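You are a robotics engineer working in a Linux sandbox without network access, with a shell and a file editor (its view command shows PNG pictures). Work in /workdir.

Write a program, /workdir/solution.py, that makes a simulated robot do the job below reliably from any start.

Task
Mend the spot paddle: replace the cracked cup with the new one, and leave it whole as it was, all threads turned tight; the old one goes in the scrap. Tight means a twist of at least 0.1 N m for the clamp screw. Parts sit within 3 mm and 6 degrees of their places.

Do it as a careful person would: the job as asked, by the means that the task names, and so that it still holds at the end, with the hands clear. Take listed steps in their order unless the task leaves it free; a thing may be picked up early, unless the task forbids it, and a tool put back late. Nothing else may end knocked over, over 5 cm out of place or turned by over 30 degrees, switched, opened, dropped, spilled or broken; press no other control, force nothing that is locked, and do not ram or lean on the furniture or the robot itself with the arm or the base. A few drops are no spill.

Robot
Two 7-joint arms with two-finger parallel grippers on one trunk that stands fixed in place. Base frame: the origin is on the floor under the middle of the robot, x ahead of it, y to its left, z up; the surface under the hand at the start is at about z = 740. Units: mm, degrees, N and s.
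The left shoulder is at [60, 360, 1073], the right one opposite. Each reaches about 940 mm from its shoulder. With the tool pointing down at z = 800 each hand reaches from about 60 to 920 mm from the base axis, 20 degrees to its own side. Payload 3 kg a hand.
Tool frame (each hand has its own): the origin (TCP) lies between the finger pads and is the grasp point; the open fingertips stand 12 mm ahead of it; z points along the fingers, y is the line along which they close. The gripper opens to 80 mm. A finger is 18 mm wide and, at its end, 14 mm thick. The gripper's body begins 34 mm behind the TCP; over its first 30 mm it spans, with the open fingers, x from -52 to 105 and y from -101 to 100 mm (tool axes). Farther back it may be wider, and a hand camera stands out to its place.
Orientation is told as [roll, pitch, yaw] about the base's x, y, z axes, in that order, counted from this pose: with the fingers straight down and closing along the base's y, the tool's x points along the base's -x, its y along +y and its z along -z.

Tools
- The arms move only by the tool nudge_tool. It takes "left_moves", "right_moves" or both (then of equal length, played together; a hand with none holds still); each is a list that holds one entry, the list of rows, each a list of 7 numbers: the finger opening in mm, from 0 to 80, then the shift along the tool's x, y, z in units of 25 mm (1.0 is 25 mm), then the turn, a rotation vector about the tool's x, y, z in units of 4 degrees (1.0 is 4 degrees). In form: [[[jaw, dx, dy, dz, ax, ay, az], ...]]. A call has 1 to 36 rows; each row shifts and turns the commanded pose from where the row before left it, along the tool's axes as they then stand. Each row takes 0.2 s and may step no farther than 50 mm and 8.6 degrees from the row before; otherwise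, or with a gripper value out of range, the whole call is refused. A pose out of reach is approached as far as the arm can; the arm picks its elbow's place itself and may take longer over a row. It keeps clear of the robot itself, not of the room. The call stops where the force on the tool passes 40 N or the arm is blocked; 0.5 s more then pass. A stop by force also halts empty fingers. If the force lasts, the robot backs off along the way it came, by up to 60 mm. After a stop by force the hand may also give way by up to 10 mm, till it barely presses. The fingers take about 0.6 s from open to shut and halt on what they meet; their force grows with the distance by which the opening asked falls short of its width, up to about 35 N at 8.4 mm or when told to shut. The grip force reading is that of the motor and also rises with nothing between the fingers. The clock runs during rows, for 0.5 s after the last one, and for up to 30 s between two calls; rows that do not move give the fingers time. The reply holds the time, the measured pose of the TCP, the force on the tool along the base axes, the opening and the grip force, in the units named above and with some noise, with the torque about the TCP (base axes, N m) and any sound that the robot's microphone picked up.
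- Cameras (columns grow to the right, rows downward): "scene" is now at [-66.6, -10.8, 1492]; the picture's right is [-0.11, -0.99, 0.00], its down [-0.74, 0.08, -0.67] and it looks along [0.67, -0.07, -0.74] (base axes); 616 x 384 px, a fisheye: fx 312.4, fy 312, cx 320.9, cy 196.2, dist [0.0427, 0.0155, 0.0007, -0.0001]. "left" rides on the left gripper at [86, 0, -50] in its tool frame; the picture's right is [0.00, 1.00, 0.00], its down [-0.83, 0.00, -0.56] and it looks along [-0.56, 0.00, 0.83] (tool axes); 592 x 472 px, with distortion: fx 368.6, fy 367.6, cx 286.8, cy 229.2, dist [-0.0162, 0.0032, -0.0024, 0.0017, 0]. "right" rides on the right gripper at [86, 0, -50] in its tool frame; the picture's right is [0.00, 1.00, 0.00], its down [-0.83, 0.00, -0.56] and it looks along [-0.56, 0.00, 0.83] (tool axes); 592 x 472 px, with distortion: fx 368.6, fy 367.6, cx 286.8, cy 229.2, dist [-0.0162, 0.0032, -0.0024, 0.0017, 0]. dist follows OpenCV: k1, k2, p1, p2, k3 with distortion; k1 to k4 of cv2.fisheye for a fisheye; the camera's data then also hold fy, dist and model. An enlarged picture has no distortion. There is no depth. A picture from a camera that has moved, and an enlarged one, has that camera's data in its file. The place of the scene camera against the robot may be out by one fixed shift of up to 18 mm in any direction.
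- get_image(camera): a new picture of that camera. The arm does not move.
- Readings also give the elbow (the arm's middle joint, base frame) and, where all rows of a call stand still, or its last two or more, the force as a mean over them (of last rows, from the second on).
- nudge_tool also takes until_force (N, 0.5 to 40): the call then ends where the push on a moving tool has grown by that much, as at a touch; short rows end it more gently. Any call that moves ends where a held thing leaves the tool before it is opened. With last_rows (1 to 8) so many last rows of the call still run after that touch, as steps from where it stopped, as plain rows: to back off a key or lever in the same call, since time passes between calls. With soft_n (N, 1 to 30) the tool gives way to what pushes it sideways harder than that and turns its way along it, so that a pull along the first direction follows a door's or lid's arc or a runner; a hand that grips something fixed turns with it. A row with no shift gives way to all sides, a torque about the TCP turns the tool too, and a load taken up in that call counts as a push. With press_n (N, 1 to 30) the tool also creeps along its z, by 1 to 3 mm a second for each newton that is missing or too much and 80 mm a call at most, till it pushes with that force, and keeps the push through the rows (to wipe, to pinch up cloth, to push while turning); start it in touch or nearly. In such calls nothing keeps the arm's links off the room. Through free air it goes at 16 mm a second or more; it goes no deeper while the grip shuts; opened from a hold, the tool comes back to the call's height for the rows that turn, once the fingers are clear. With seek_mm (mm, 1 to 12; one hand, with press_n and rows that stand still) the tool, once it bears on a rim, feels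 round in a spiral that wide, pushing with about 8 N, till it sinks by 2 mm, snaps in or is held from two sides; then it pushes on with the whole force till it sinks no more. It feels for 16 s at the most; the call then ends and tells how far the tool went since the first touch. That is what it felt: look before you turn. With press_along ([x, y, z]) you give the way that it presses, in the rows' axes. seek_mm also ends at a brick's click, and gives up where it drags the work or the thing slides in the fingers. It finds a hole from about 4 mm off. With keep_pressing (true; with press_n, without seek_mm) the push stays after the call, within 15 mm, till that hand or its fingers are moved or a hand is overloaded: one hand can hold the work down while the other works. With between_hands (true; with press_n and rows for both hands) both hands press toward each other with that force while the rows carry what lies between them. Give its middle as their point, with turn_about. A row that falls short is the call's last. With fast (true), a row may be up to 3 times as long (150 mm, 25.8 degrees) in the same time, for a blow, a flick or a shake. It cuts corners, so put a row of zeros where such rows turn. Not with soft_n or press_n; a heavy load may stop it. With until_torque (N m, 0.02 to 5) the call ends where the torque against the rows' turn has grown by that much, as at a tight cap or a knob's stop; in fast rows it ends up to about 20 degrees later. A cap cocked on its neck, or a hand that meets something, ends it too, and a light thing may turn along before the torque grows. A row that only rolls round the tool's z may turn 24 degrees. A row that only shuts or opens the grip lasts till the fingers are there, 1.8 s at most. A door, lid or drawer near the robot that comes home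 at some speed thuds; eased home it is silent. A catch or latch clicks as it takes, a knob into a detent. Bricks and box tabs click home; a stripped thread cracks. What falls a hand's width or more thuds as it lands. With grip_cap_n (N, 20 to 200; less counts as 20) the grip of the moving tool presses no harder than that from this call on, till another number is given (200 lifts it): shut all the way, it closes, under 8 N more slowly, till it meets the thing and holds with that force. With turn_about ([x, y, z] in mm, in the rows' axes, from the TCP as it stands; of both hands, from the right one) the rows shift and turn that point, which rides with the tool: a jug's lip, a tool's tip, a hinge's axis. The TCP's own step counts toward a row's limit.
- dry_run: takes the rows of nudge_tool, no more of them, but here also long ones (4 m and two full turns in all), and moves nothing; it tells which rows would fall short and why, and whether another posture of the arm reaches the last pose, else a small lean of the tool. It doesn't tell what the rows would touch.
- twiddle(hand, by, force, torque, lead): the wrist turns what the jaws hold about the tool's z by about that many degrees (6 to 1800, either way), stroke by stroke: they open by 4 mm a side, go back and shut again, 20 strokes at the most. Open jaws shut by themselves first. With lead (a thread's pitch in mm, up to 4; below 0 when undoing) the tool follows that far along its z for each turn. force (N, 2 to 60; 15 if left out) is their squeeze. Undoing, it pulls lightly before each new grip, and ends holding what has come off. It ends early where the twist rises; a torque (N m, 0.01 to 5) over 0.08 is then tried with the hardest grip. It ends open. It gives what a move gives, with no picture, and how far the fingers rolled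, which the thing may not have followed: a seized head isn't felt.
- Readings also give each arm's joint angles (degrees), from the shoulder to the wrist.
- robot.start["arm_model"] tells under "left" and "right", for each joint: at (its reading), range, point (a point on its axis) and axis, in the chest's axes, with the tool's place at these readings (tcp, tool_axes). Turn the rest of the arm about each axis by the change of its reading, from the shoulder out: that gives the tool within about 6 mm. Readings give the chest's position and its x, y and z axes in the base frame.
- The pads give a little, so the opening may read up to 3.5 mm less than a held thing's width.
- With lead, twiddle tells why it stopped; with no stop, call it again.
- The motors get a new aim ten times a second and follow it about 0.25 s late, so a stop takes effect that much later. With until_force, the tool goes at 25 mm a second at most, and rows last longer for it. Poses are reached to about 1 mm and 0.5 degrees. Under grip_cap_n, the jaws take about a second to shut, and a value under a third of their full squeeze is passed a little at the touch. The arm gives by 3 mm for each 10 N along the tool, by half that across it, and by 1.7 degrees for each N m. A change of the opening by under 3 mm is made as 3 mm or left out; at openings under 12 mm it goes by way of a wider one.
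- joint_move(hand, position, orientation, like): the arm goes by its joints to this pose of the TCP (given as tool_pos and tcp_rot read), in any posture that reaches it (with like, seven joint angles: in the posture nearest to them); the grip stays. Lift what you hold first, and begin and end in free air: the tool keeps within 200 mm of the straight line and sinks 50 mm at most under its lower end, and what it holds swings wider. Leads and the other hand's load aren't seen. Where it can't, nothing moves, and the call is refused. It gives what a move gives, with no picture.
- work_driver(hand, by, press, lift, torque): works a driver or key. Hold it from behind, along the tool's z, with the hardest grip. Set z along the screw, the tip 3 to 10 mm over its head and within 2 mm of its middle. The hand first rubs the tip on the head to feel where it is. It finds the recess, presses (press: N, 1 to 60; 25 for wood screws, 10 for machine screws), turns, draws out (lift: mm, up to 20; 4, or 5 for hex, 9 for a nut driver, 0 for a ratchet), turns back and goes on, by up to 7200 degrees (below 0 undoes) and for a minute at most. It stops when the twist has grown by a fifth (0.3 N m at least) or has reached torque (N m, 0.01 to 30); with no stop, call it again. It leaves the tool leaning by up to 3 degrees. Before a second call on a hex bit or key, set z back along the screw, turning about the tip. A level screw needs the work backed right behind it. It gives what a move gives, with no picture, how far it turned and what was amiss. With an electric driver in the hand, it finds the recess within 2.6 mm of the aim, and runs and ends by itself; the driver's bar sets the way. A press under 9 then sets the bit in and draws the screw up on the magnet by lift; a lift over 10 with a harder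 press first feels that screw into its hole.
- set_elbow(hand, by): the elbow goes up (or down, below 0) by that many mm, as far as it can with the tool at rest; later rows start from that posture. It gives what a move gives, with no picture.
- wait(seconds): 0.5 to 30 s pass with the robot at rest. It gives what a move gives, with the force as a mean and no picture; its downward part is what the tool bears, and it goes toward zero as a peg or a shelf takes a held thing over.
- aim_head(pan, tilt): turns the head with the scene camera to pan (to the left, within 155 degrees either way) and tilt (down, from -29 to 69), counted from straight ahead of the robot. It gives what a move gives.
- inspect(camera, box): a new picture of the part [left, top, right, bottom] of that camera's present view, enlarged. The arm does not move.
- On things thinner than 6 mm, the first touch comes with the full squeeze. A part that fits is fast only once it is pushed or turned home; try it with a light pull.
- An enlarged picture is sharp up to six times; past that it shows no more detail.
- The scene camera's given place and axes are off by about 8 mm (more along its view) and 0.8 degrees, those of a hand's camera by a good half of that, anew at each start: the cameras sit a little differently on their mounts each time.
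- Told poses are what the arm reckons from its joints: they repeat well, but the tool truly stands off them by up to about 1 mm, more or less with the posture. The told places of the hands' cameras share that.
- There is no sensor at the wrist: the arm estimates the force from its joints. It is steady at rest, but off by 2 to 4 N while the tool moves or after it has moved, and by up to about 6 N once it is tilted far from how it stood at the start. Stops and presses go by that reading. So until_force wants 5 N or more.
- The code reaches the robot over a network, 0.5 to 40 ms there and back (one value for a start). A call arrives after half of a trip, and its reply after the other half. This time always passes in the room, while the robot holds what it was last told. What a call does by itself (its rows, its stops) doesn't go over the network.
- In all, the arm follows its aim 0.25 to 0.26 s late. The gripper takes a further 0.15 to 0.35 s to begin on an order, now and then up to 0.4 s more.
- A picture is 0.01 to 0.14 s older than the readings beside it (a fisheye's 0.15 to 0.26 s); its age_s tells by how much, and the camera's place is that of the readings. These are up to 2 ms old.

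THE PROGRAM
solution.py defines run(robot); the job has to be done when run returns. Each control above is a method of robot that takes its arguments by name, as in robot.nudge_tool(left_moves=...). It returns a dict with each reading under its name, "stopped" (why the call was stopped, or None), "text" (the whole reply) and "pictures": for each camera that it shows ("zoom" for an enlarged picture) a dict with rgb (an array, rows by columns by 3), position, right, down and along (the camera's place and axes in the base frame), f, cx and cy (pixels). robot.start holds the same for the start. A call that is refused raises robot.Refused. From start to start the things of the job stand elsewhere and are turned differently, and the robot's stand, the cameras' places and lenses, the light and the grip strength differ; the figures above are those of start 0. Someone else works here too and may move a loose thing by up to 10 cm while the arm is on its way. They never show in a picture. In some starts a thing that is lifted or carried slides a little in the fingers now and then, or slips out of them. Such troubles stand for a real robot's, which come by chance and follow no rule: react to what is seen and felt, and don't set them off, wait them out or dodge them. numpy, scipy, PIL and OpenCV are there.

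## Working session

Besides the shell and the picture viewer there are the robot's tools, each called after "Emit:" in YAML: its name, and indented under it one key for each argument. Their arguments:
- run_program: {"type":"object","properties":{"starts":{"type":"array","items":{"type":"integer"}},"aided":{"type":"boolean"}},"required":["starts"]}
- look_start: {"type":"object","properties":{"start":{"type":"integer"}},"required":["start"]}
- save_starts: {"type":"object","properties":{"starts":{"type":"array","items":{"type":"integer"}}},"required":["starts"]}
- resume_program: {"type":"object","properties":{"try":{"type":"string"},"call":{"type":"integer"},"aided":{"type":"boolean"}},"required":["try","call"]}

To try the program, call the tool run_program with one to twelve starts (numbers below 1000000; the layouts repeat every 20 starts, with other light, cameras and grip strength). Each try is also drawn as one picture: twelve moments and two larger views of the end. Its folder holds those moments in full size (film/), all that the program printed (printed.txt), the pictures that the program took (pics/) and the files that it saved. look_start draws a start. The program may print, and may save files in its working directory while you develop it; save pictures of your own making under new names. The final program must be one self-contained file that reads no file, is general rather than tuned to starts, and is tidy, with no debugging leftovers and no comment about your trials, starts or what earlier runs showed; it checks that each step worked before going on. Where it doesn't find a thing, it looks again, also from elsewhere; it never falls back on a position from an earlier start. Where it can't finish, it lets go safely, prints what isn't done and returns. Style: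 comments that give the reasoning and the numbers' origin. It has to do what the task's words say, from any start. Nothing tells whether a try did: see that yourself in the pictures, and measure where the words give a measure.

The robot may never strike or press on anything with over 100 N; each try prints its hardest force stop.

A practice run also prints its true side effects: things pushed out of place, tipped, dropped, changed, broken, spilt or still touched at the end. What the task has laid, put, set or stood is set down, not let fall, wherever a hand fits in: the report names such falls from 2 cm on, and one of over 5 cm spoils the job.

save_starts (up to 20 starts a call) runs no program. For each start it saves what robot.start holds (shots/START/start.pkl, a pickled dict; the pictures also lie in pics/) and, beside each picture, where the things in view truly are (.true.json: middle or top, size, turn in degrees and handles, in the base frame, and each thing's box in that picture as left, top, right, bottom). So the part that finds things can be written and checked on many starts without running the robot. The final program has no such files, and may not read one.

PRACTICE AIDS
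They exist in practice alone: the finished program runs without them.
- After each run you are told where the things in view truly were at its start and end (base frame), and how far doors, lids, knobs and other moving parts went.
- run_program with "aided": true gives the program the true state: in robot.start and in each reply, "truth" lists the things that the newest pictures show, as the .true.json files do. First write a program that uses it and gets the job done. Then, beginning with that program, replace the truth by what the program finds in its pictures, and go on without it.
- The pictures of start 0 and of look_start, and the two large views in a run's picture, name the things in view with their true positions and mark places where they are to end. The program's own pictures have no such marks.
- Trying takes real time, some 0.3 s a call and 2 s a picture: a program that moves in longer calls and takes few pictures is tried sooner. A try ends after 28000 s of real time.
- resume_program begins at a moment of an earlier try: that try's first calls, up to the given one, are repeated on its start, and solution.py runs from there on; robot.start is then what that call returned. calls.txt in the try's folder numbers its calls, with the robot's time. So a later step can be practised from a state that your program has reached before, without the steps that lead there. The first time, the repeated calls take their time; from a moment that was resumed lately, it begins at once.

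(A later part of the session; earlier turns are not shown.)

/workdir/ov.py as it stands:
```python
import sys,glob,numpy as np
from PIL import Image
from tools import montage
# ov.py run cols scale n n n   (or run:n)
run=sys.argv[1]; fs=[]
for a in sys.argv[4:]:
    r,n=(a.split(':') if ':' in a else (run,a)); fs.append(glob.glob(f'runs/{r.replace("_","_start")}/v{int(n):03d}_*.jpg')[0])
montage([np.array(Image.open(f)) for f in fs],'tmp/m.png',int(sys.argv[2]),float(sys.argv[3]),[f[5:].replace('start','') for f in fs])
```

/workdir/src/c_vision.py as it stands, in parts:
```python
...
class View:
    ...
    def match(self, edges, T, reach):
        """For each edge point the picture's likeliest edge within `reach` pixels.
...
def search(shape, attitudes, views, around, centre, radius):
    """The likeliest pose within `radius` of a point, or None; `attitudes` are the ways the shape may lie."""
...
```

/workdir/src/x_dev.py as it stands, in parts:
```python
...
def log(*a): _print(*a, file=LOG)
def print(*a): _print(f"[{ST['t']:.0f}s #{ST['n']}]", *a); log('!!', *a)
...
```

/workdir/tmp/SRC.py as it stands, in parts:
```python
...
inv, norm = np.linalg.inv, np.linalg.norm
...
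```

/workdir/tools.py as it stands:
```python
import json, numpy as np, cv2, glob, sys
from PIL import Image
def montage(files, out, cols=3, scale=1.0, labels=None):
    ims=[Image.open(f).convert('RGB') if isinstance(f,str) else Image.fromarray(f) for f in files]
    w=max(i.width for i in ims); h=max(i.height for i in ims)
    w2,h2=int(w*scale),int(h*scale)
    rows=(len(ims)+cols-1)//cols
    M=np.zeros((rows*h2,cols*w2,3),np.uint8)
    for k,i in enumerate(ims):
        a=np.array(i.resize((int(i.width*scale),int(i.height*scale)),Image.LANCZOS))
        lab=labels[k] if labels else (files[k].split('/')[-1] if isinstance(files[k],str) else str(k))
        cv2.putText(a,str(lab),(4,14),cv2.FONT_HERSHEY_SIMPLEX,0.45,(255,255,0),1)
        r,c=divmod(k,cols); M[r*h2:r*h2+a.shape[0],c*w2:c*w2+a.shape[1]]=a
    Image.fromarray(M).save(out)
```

```bash
cd /workdir && cat > fs.py <<'E'
import glob,re,sys,collections,numpy as np
st=collections.defaultdict(list)
for f in sorted(sum([glob.glob(f'runs/{r}_*/log.txt') for r in sys.argv[1:]],[])):
    ctx=''; prev=''
    for l in open(f):
        if l.startswith('> '): ctx=l.split()[1]
        m=re.match(r'(FIT|HELD) v(\d+) ([a-z ]+?) (True |False )?([0-9.]+) ([0-9.]+)?',l)
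        if m:
            e=re.search(r'ERR \[([^\]]+)\]',l); e=np.array(e.group(1).split(),float) if e else np.zeros(3)
            st[(m.group(1),m.group(3).replace('left ','').replace('right ',''),'loaded' if prev=='HELD' and m.group(1)=='FIT' and 'carrier' in l[:25] else '')].append((float(m.group(5)),float(m.group(6) or 1),np.linalg.norm(e[:2]),abs(e[2]),f[9:17]+':'+m.group(2))); prev=m.group(1)
for k,v in sorted(st.items()):
    a=np.array([x[:4] for x in v]); w=v[int(a[:,2].argmax())]; u=v[int(a[:,0].argmin())]
    print(*k,len(v),'edges',np.percentile(a[:,0],[0,5,25,50]).round(2),u[4],'col',np.percentile(a[:,1],[0,5,50]).round(2),'xy',np.percentile(a[:,2],[50,95,100]).round(1),w[4],'z',np.percentile(a[:,3],[50,100]).round(1))
E
python fs.py 033; grep -h "PROUD\|TWIDDLE" runs/033_*/log.txt | cut -c1-70 | awk '{printf "%s; ", ($1=="PROUD" ? $2 : ($2=="None" ? "NONE " $3 : "T" $(NF>12?12:NF)))}'; echo; grep -h "snap" runs/033_*/log.txt | cut -c1-110 | head -14
```

```text
FIT carrier  286 edges [0.65 0.71 0.78 0.84] start178:21 col [0.61 0.72 0.86] xy [0.7 1.4 1.7] start165:65 z [0.5 0.9]
FIT carrier loaded 62 edges [0.6  0.64 0.74 0.8 ] start165:71 col [0.58 0.61 0.84] xy [0.5 1.6 1.8] start168:59 z [0.5 0.9]
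FIT clamp bar  39 edges [0.24 0.6  0.84 0.91] start178:54 col [0.28 0.81 0.86] xy [ 0.5 71.6 76. ] start178:57 z [ 0.4 23.4]
FIT cracked cup  14 edges [0.72 0.73 0.76 0.8 ] start161:27 col [0.83 0.83 0.89] xy [0.5 0.9 1. ] start169:27 z [0.2 0.4]
FIT new cup  40 edges [0.18 0.74 0.82 0.86] start172:30 col [0.32 0.69 0.98] xy [ 0.9  6.3 85. ] start172:30 z [0.2 0.5]
FIT pad strip  46 edges [0.57 0.77 0.94 0.96] start161:43 col [0.04 0.91 1.  ] xy [  0.8  11.9 175.8] start161:38 z [ 0.5 31.8]
FIT scrap tray  40 edges [0.63 0.67 0.75 0.84] start163:2 col [0.33 0.42 0.94] xy [0.7 1.8 2.4] start161:2 z [0.5 0.9]
FIT screw  46 edges [0.72 0.76 0.83 0.86] start166:64 col [1. 1. 1.] xy [0.5 1.2 1.3] start178:12 z [0.5 0.8]
FIT screw cover  34 edges [0.88 0.91 0.94 0.94] start165:7 col [0.68 0.68 0.8 ] xy [0.7 1.1 1.3] start169:71 z [0.1 1.1]
FIT stand  50 edges [0.65 0.71 0.78 0.82] start169:16 col [0.68 0.71 0.96] xy [0. 0. 0.] start160:11 z [0. 0.]
HELD clamp bar  23 edges [0.75 0.77 0.8  0.82] start178:19 col [1. 1. 1.] xy [0.7 1.4 1.7] start169:19 z [0.4 1.2]
HELD cracked cup  12 edges [0.77 0.78 0.82 0.88] start164:27 col [1. 1. 1.] xy [0.4 1.  1.4] start178:26 z [0.3 0.6]
HELD new cup  24 edges [0.75 0.78 0.82 0.86] start168:32 col [1. 1. 1.] xy [0.7 1.4 2.2] start178:36 z [0.3 0.8]
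HELD pad strip  43 edges [0.63 0.88 0.91 0.94] start161:46 col [1. 1. 1.] xy [ 0.7  1.4 23.6] start161:46 z [0.2 1.1]
HELD screw  50 edges [0.71 0.73 0.76 0.78] start165:10 col [1. 1. 1.] xy [0.5 1.2 2.7] start166:15 z [0.6 1.3]
HELD screw cover  25 edges [0.85 0.86 0.91 0.95] start166:6 col [1. 1. 1.] xy [0.7 1.4 1.5] start178:6 z [0.4 1.1]
0.3; Tfor; 0.0; Tfor; 0.1; Tfor; -0.1; Tfor; 0.0; Tfor; 0.1; NONE 70.0; Tfor; 0.2; Tfor; 0.6; Tfor; 0.3; Tfor; -0.4; Tfor; 0.5; Tfor; 0.6; NONE 70.0; Tfor; 0.5; Tfor; 0.9; Tfor; 0.2; Tfor; -0.4; Tfor; 0.4; Tfor; 0.0; Tfor; 0.1; Tfor; -0.2; Tfor; -0.1; Tfor; -0.6; NONE 70.0; NONE 70.0; Tfor; 
  412 886.8 l [456.5, 49.2, 830.9] [0.1, 0.1, -89.9] F[-6.3, 4.9, 24.8] gap 0.0 j7 -24.3  snap
  520 1057.0 l [503.1, -50.0, 830.8] [0.1, 0.2, -90.0] F[-2.1, 7.5, 20.0] gap 0.0 j7 -14.1  snap
  433 931.3 l [553.3, 49.5, 831.3] [0.0, -0.1, -89.9] F[-8.1, 4.7, 24.3] gap 0.0 j7 -25.9  snap
  421 906.7 l [403.2, -2.3, 831.0] [0.2, 0.1, -89.6] F[-4.0, 6.7, 24.6] gap 0.0 j7 -16.8  snap
  429 922.4 l [504.8, -76.6, 830.5] [0.1, -0.1, -90.8] F[-5.0, 5.1, 20.1] gap 0.0 j7 -27.0  snap
  446 947.0 l [406.8, -53.1, 831.1] [0.2, 0.1, -89.1] F[-4.6, 10.2, 26.9] gap 0.0 j7 -28.5  snap
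  413 889.7 l [454.5, -51.4, 831.2] [-0.1, 0.0, -90.7] F[-5.9, 6.7, 24.2] gap 0.0 j7 -26.0  snap
  408 888.9 l [456.4, -1.1, 830.9] [0.2, 0.0, -89.3] F[-5.3, 7.4, 24.1] gap 0.0 j7 -20.5  snap
  407 889.3 l [505.2, -99.9, 830.9] [0.1, 0.0, -89.4] F[-6.3, 9.1, 21.7] gap 0.0 j7 -26.8  snap
  415 879.7 l [456.1, -1.4, 831.1] [0.1, 0.1, -89.3] F[-6.1, 7.6, 27.1] gap 0.0 j7 -20.1  snap
  449 988.9 l [404.8, -0.8, 830.6] [0.0, -0.1, -89.6] F[-7.0, 5.4, 26.6] gap 0.0 j7 -75.4  snap
```

```bash
cd /workdir && tail -22 runs/033_start164/log.txt | cut -c1-150; grep -B3 -A12 "TWIDDLE None" runs/033_start172/log.txt | cut -c1-170 | head -50
```

```text
  414 898.7 l [503.6, -100.8, 841.6] [0.1, 0.0, -90.6] F[-0.6, -0.1, -0.5] gap 21.0 j7 -25.6  
HELD v70 screw cover 0.95 [ 0.1 -0.1 -0.1 -0.   0.  -0.2] ERR [-0.2 -0.6 -0.6] yaw 0.2 tilt 0/0
FIT v71 carrier True 0.74 0.80 at [ 503.8 -100.4  747.9    0.1   -0.    -0.5] moved [ 0.1  0.4  0.   0.  -0.  -0.1] ERR [-0.2 -0.2 -0.5] yaw -0.5 tilt
  417 900.1 l [503.7, -100.8, 831.0] [0.1, 0.0, -90.6] F[-1.0, 0.4, 0.8] gap 21.0 j7 -25.2  
  418 901.0 l [503.7, -101.1, 828.4] [0.1, 0.0, -90.6] F[-0.9, 0.8, 1.7] gap 21.0 j7 -25.1  
  419 902.5 l [503.8, -101.1, 822.0] [0.1, 0.0, -90.1] F[-0.3, 1.2, 0.2] gap 21.0 j7 -24.4  
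  420 903.7 l [503.8, -101.0, 822.0] [0.1, 0.0, -90.1] F[-0.7, 1.5, 0.1] gap 34.2 j7 -24.4  
  421 905.0 l [503.2, -101.6, 851.5] [0.1, -0.1, -90.1] F[-0.1, -0.7, -0.5] gap 34.2 j7 -25.6  
  422 906.4 l [503.8, -100.9, 866.2] [0.1, 0.0, -90.6] F[-1.6, 0.0, -0.6] gap 34.2 j7 -26.7  
FIT v72 screw cover True 0.94 0.76 at [ 503.6 -100.9  807.2    0.1   -0.    -0.2] moved [-0.2 -0.4  0.2 -0.  -0.   0.3] ERR [-0.4 -0.9 -0.8] yaw -0.2 
FIT v73 carrier True 0.86 0.84 at [ 503.7 -101.1  747.8    0.1    0.2   -0.6] moved [-0.1 -0.7 -0.1 -0.   0.2 -0.1] ERR [-0.2 -0.9 -0.6] yaw -0.6 tilt
  424 907.8 l [503.9, -100.8, 866.1] [0.1, 0.0, -90.6] F[-1.8, -0.1, -0.6] gap 0.0 j7 -26.7  
  425 909.5 l [503.8, -101.1, 835.8] [0.1, 0.0, -90.6] F[-0.2, 1.0, -1.3] gap 0.0 j7 -25.5  
  426 914.4 l [504.5, -101.8, 831.8] [0.2, -0.1, -90.6] F[-4.9, 5.5, 19.8] gap 0.0 j7 -25.4  
  427 916.1 l [503.9, -100.8, 846.3] [0.1, 0.0, -90.6] F[0.4, 1.6, -1.6] gap 0.0 j7 -25.9  
  428 917.4 l [504.4, -76.3, 835.5] [0.1, 0.0, -90.6] F[-0.7, 0.5, -0.2] gap 0.0 j7 -26.9  
  429 922.4 l [504.8, -76.6, 830.5] [0.1, -0.1, -90.8] F[-5.0, 5.1, 20.1] gap 0.0 j7 -27.0  snap
  430 924.1 l [504.6, -76.2, 845.2] [0.0, 0.3, -90.6] F[1.2, -0.3, -1.3] gap 0.0 j7 -27.5  
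!! The paddle is mended.
  431 925.2 l [504.5, -76.2, 845.2] [0.0, 0.3, -90.6] F[1.2, -0.1, -1.0] gap 33.9 j7 -27.5  
  432 926.5 l [504.3, -76.1, 875.8] [0.0, 0.3, -90.6] F[-0.8, 0.3, -0.2] gap 33.9 j7 -29.0  
  433 931.0 l [418.6, 559.8, 1050.0] [0.1, 0.2, 0.0] F[-2.6, 0.2, -1.1] gap 33.9 j7 -32.4  
  392 851.4 r [404.4, -37.1, 818.9] [0.2, 0.0, 130.3] F[-0.9, -2.9, 1.2] gap 9.0 j7 -44.9  
  393 861.3 r [404.3, -36.9, 818.9] [0.0, 0.0, 130.1] F[0.1, -0.6, 0.2] gap 9.0 j7 -44.3  
  394 876.5 r [404.7, -36.8, 819.1] [0.0, -0.2, 58.5] F[1.3, 0.9, -2.1] gap 16.0 j7 7.9  
TWIDDLE None 70.0 3 [(35.0, 99.0), (-37.0, 163.0)]
  395 877.8 r [404.7, -36.9, 819.0] [0.0, -0.2, 58.5] F[1.3, 0.9, -2.2] gap 18.9 j7 7.9  
  396 879.1 r [404.2, -37.1, 849.1] [0.0, -0.2, 58.5] F[-0.2, 1.0, -2.0] gap 18.9 j7 2.7  
> spin right screw 1 0
> straddle right screw 130
  397 879.8 r [404.1, -37.0, 849.0] [0.0, -0.2, 58.5] F[-0.5, 1.2, -1.8] gap 18.9 j7 2.7  
  398 882.5 r [405.1, -36.2, 862.4] [0.0, 0.2, 129.8] F[-1.1, -0.9, -1.4] gap 18.9 j7 -62.1  
FIT v67 carrier True 0.80 0.84 at [404.6  -0.5 747.9   0.   -0.    0.1] moved [-0.1  0.2 -0.   0.1 -0.  -0. ] ERR [-0.4  0.5 -0.5] yaw 0.1 tilt 0/0
  400 884.2 r [404.1, -36.4, 829.7] [0.1, 0.2, 130.3] F[1.5, -1.4, -0.5] gap 18.9 j7 -57.4  
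  401 886.0 r [404.3, -36.5, 820.5] [0.1, 0.2, 130.3] F[0.2, -0.1, -1.1] gap 18.9 j7 -56.1  
  402 886.7 r [404.3, -36.6, 820.6] [0.1, 0.2, 130.3] F[0.0, -0.1, -1.0] gap 18.9 j7 -56.1  
  403 890.8 r [404.6, -36.7, 818.1] [0.0, 0.2, 130.3] F[-1.6, -3.4, 11.5] gap 18.9 j7 -55.7  
  404 891.9 r [404.5, -36.5, 819.3] [0.1, 0.2, 130.3] F[0.8, -0.4, -0.6] gap 18.9 j7 -55.9  
  405 892.6 r [404.6, -36.7, 818.3] [0.1, 0.2, 130.3] F[0.4, -0.3, -0.2] gap 18.9 j7 -55.8  
  406 893.6 r [404.6, -36.8, 818.3] [0.1, 0.2, 130.3] F[0.0, 0.0, -0.9] gap 9.3 j7 -55.8  
  407 909.7 r [404.4, -37.7, 819.3] [0.0, -0.2, 100.3] F[0.5, -0.2, -2.1] gap 17.3 j7 -34.0  
TWIDDLE None 70.0 2 [(35.0, 99.0), (-37.0, 163.0)]
  408 910.5 r [404.4, -37.7, 819.3] [0.0, -0.2, 100.3] F[0.5, -0.1, -2.1] gap 17.3 j7 -34.0  
  409 911.8 r [404.4, -38.1, 849.4] [0.0, -0.2, 100.3] F[0.9, -0.1, -1.8] gap 17.3 j7 -39.3  
> spin right screw 1 3
> straddle right screw 130
  410 912.5 r [404.4, -37.7, 849.2] [0.0, -0.2, 100.3] F[0.6, -0.1, -1.4] gap 17.3 j7 -39.3  
  411 914.2 r [404.9, -35.9, 862.6] [0.1, 0.0, 130.2] F[0.0, -0.4, -1.8] gap 17.3 j7 -68.3  
FIT v68 carrier True 0.82 0.82 at [404.9  -0.8 747.9   0.   -0.    0.1] moved [ 0.3 -0.3 -0.  -0.  -0.  -0. ] ERR [-0.1  0.2 -0.5] yaw 0.1 tilt 0/0
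  413 916.0 r [404.8, -36.2, 829.3] [0.1, 0.0, 130.2] F[-0.1, 1.0, -2.6] gap 17.3 j7 -62.5  
  414 917.7 r [405.0, -36.5, 820.5] [0.1, -0.1, 130.2] F[0.1, 0.6, -1.8] gap 17.3 j7 -61.2  
  415 918.4 r [405.2, -36.7, 820.6] [0.1, 0.0, 130.2] F[0.1, 0.6, -1.8] gap 17.3 j7 -61.2  
  416 922.5 r [405.1, -36.6, 818.0] [0.0, 0.0, 130.2] F[-1.8, -2.2, 7.1] gap 17.0 j7 -60.7  
  417 923.6 r [405.0, -36.6, 819.2] [0.1, 0.0, 130.2] F[-0.1, -0.9, -2.4] gap 17.3 j7 -61.0  
```

```bash
cd /workdir && for s in 160 163 168 172; do echo == $s; grep -v "^  " runs/033_start$s/log.txt | awk '/bring right (left|right) screw carrier/ {on=1} on' | grep "pick\|HELD.*t screw\|FIT.*t screw\|TWIDDLE\|PROUD" | sed 's/moved \[[^]]*\]//; s/the twist at the wrist//' | cut -c1-140; done
```

```text
== 160
> pick right left screw [  0.    0.   12.9   0.  180.    0. ]
HELD v54 left screw 0.85 [-0.2  0.1  0.2  0.3 -0.2  0. ] ERR [0.7 0.2 0.4] yaw -45.1 tilt 0/0
FIT v56 left screw True 0.92 1.00 at [456.5  85.5 809.8   0.1   0.1  45.2]  ERR [-0.5  0.5  0.4] yaw -48.8 tilt 0/0
PROUD 0.3 grip 34.5
TWIDDLE  rose to the torque asked for 2.0 2 [(85.0, 170.0), (-131.0, 130.0)]
> pick right right screw [  0.    0.   12.9   0.  180.    0. ]
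HELD v62 right screw 0.92 [-0.2  0.1 -0.7  0.1  0.3  0. ] ERR [ 0.1 -0.4  0.2] yaw -40.4 tilt 0/0
FIT v64 right screw True 0.87 1.00 at [456.4  13.2 810.1   0.1  -0.   45.3]  ERR [0.4 0.2 0.7] yaw -36.7 tilt 0/0
PROUD 0.0 grip 34.5
TWIDDLE  rose to the torque asked for 2.0 2 [(85.0, 170.0), (13.0, 159.0)]
> pick left screw cover [  0.    0.   14.  127.3 127.3   0. ]
== 163
> pick right left screw [  0.    0.   12.9   0.  180.    0. ]
HELD v54 left screw 0.75 [-0.1 -0.4  0.6 -0.1 -0.1  0. ] ERR [-0.1  0.3  0.7] yaw -39.2 tilt 0/0
FIT v56 left screw True 0.85 1.00 at [404.8  35.  810.1   0.1  -0.   44.7]  ERR [-0.2  0.   0.7] yaw 23.7 tilt 0/0
PROUD 0.2 grip 38.6
TWIDDLE  rose to the torque asked for 2.0 2 [(35.0, 102.0), (-180.0, 139.0)]
> pick right right screw [  0.    0.   12.9   0.  180.    0. ]
HELD v62 right screw 0.76 [-0.1 -0.3  0.5  0.3 -0.3  0. ] ERR [-0.7  0.4  0.4] yaw -49.6 tilt 1/1
FIT v64 right screw True 0.81 1.00 at [403.1 -37.8 810.   -0.    0.1  46.6]  ERR [0.1 0.2 0.6] yaw -89.4 tilt 0/0
PROUD 0.6 grip 38.8
TWIDDLE  rose to the torque asked for 2.0 2 [(34.0, 102.0), (-38.0, -159.0)]
> pick left screw cover [  0.    0.   14.  127.3 127.3   0. ]
== 168
> pick right left screw [  0.    0.   12.9   0.  180.    0. ]
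HELD v50 left screw 0.8 [-0.1 -0.   0.6  0.   0.4 -0. ] ERR [1.  0.1 1. ] yaw -39.7 tilt 0/0
FIT v52 left screw True 0.89 1.00 at [505.4 -63.2 810.2   0.2   0.1  -0.1]  ERR [ 0.3 -0.2  0.8] yaw -29.1 tilt 0/0
PROUD 0.4 grip 39.7
TWIDDLE  rose to the torque asked for 2.0 2 [(-63.0, 108.0), (-280.0, 138.0)]
> pick right right screw [  0.    0.   12.9   0.  180.    0. ]
HELD v58 right screw 0.75 [ 0.1  0.1  0.8  0.2  0.1 -0. ] ERR [0.5 0.  0.9] yaw -48.4 tilt 0/0
FIT v60 right screw True 0.83 1.00 at [ 505.5 -136.4  810.1   -0.    -0.    45.6]  ERR [ 0.5 -0.4  0.7] yaw -75.4 tilt 0/0
PROUD 0.0 grip 39.7
TWIDDLE  rose to the torque asked for 44.0 2 [(-64.0, 109.0), (-136.0, -162.0)]
> pick left screw cover [  0.    0.   14.  127.3 127.3   0. ]
== 172
> pick right left screw [  0.    0.   12.9   0.  180.    0. ]
HELD v53 left screw 0.78 [ 0.1  0.   0.2  0.1 -0.1 -0. ] ERR [ 0.3 -0.  -0. ] yaw -43.7 tilt 0/1
FIT v55 left screw True 0.89 1.00 at [404.7  35.5 809.9   0.1   0.1  -0.2]  ERR [-0.3  0.5  0.5] yaw -21.2 tilt 0/0
PROUD -0.1 grip 40.6
TWIDDLE  rose to the torque asked for 2.0 2 [(35.0, 99.0), (-181.0, 134.0)]
> pick right right screw [  0.    0.   12.9   0.  180.    0. ]
HELD v61 right screw 0.78 [ 0.2  0.   0.6  0.1 -0.4 -0. ] ERR [-0.  -0.3  0.5] yaw -43.6 tilt 0/1
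FIT v63 right screw True 0.77 1.00 at [404.1 -37.  809.9  -0.1  -0.   45.4]  ERR [ 0.1 -0.   0.5] yaw -42.6 tilt 0/0
PROUD -0.6 grip 40.6
TWIDDLE None 70.0 3 [(35.0, 99.0), (-37.0, 163.0)]
TWIDDLE None 70.0 2 [(35.0, 99.0), (-37.0, 163.0)]
TWIDDLE  rose to the torque asked for 2.0 2 [(35.0, 99.0), (-37.0, 156.0)]
> pick left screw cover [  0.    0.   14.  127.3 127.3   0. ]
```

```bash
cd /workdir && grep -H "False" runs/033_*/log.txt | cut -c10-150; grep -v "^  " runs/033_start172/log.txt | grep -A12 "bring left new cup" | cut -c1-150; grep -h PROUD runs/033*/log.txt | awk '{print $4}' | uniq | tr '\n' ' '
```

```text
start161/log.txt:FIT v38 pad strip False 0.71 0.04 at [504.2 -48.3 787.3   0.2  -0.4  -0.1] moved [ -17.8 -145.9  -35.7    0.2   -0.4    0.1]
start162/log.txt:FIT v30 new cup False 0.29 0.32 at [730.9 245.5 770.8   0.   -0.2  -0.3] moved [-3.2 -3.2  0.1  0.  -0.1 -0.2] ERR [22.9 54.
start163/log.txt:FIT v28 scrap tray False 0.86 0.33 at [ 526.7 -139.7  748.2   -0.    -0.    89.6] moved [ 0.1  0.1 -0.1 -0.1 -0.  -0.1] ERR 
start163/log.txt:FIT v32 scrap tray False 0.84 0.44 at [ 524.4 -139.7  748.2   -0.    -0.    89.7] moved [ 0.4  0.2 -0.2 -0.  -0.2 -0. ] ERR 
start172/log.txt:FIT v30 new cup False 0.18 0.47 at [536.5  85.6 770.5   0.    0.1 -84.9] moved [-8.  -1.9 -0.1  0.   0.  -2.2] ERR [ 23.9 -8
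start178/log.txt:FIT v28 scrap tray False 0.85 0.42 at [525.  -89.9 748.1   0.   -0.   90. ] moved [-0.1  0.1 -0.1 -0.   0.   0. ] ERR [-0.  
start178/log.txt:FIT v32 scrap tray False 0.87 0.42 at [524.8 -89.8 748.1   0.    0.   89.9] moved [ 0.   0.6 -0.  -0.  -0.3 -0.1] ERR [-0.2 
start178/log.txt:FIT v53 clamp bar False 0.61 0.32 at [404.2  49.3 789.9   2.7  -0.2  -0.2] moved [  7.3 -40.7 -35.8   2.8  -0.2  -0.1] ERR [
start178/log.txt:FIT v54 clamp bar False 0.24 0.98 at [386.9  94.6 761.7 -62.5 -69.  -63.1] moved [-10.1   4.6 -63.9 -62.3 -69.  -63.1] ERR [
start178/log.txt:FIT v56 clamp bar False 0.79 0.28 at [404.6  48.6 788.    0.5   0.2  -0.6] moved [  7.7 -41.4 -37.7   0.6   0.2  -0.5] ERR [
> bring left new cup carrier [ 0.  0. 41.  0.  0.  0.]
> confirm left new cup carrier [ 0.  0. 41.  0.  0.  0.]
FIT v29 carrier True 0.89 0.98 at [404.5   0.1 748.3   0.1  -0.   -0.1] moved [-0.4  0.3  0.2  0.1 -0.   0.6] ERR [ 0.5  0.1 -0.2] yaw -0.1 tilt 0/0
FIT v30 new cup False 0.18 0.47 at [536.5  85.6 770.5   0.    0.1 -84.9] moved [-8.  -1.9 -0.1  0.   0.  -2.2] ERR [ 23.9 -81.6  -0.3] yaw 1.1 tilt 0/
> find left new cup
SEEK v31 new cup (array([512.4, 168.4, 770.5,   0. ,   0.1, -85.3]), [0.91, 0.91], 'ERR [ 0.1  1.2 -0.3] yaw 0.7 tilt 0/0') 1.5
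FIT v32 new cup True 0.76 0.91 at [512.5 168.6 771.   -0.2  -0.3 -85.1] moved [-93.4 -15.1   0.3   0.1  -0.4  -2.4] ERR [ 0.   1.4 -0. ] yaw 0.9 tilt 
FIT v33 new cup True 0.83 1.00 at [513.  168.6 770.8   0.1   0.1 -85.3] moved [ 0.   0.5 -0.3 -0.1  0.5 -0.2] ERR [0.7 1.5 0. ] yaw 0.7 tilt 0/0
> pick left new cup [-55.   0.   6. 180.  -0.   0.]
> put left carrier [ 0.  0. 41.  0.  0.  0.]
HELD v34 new cup 0.91 [-0.1  0.4 -1.9  0.1  2.3  0.2] ERR [-0.2  0.7 -0.3] yaw 0.2 tilt 2/2
HELD v35 new cup 0.88 [ 0.1  0.   0.   0.1 -0.6  0. ] ERR [-0.3  1.3  0.3] yaw -0.0 tilt 1/1
FIT v36 new cup True 0.87 0.98 at [405.    0.5 788.9   0.   -0.    0. ] moved [ 0.5  0.5 -0.4 -0.1  0.   0.1] ERR [-0.   1.5  0. ] yaw 0.0 tilt 0/0
34.5 41.8 36.9 38.6 38.8 36.7 37.8 36.6 35.6 35.7 39.7 38.5 38.7 40.6 
```

```bash
cd /workdir && python ov.py 033_163 3 0.85 28 32 033_178:28 033_178:32 033_178:21 033_165:71
```

```text
(no output)
```

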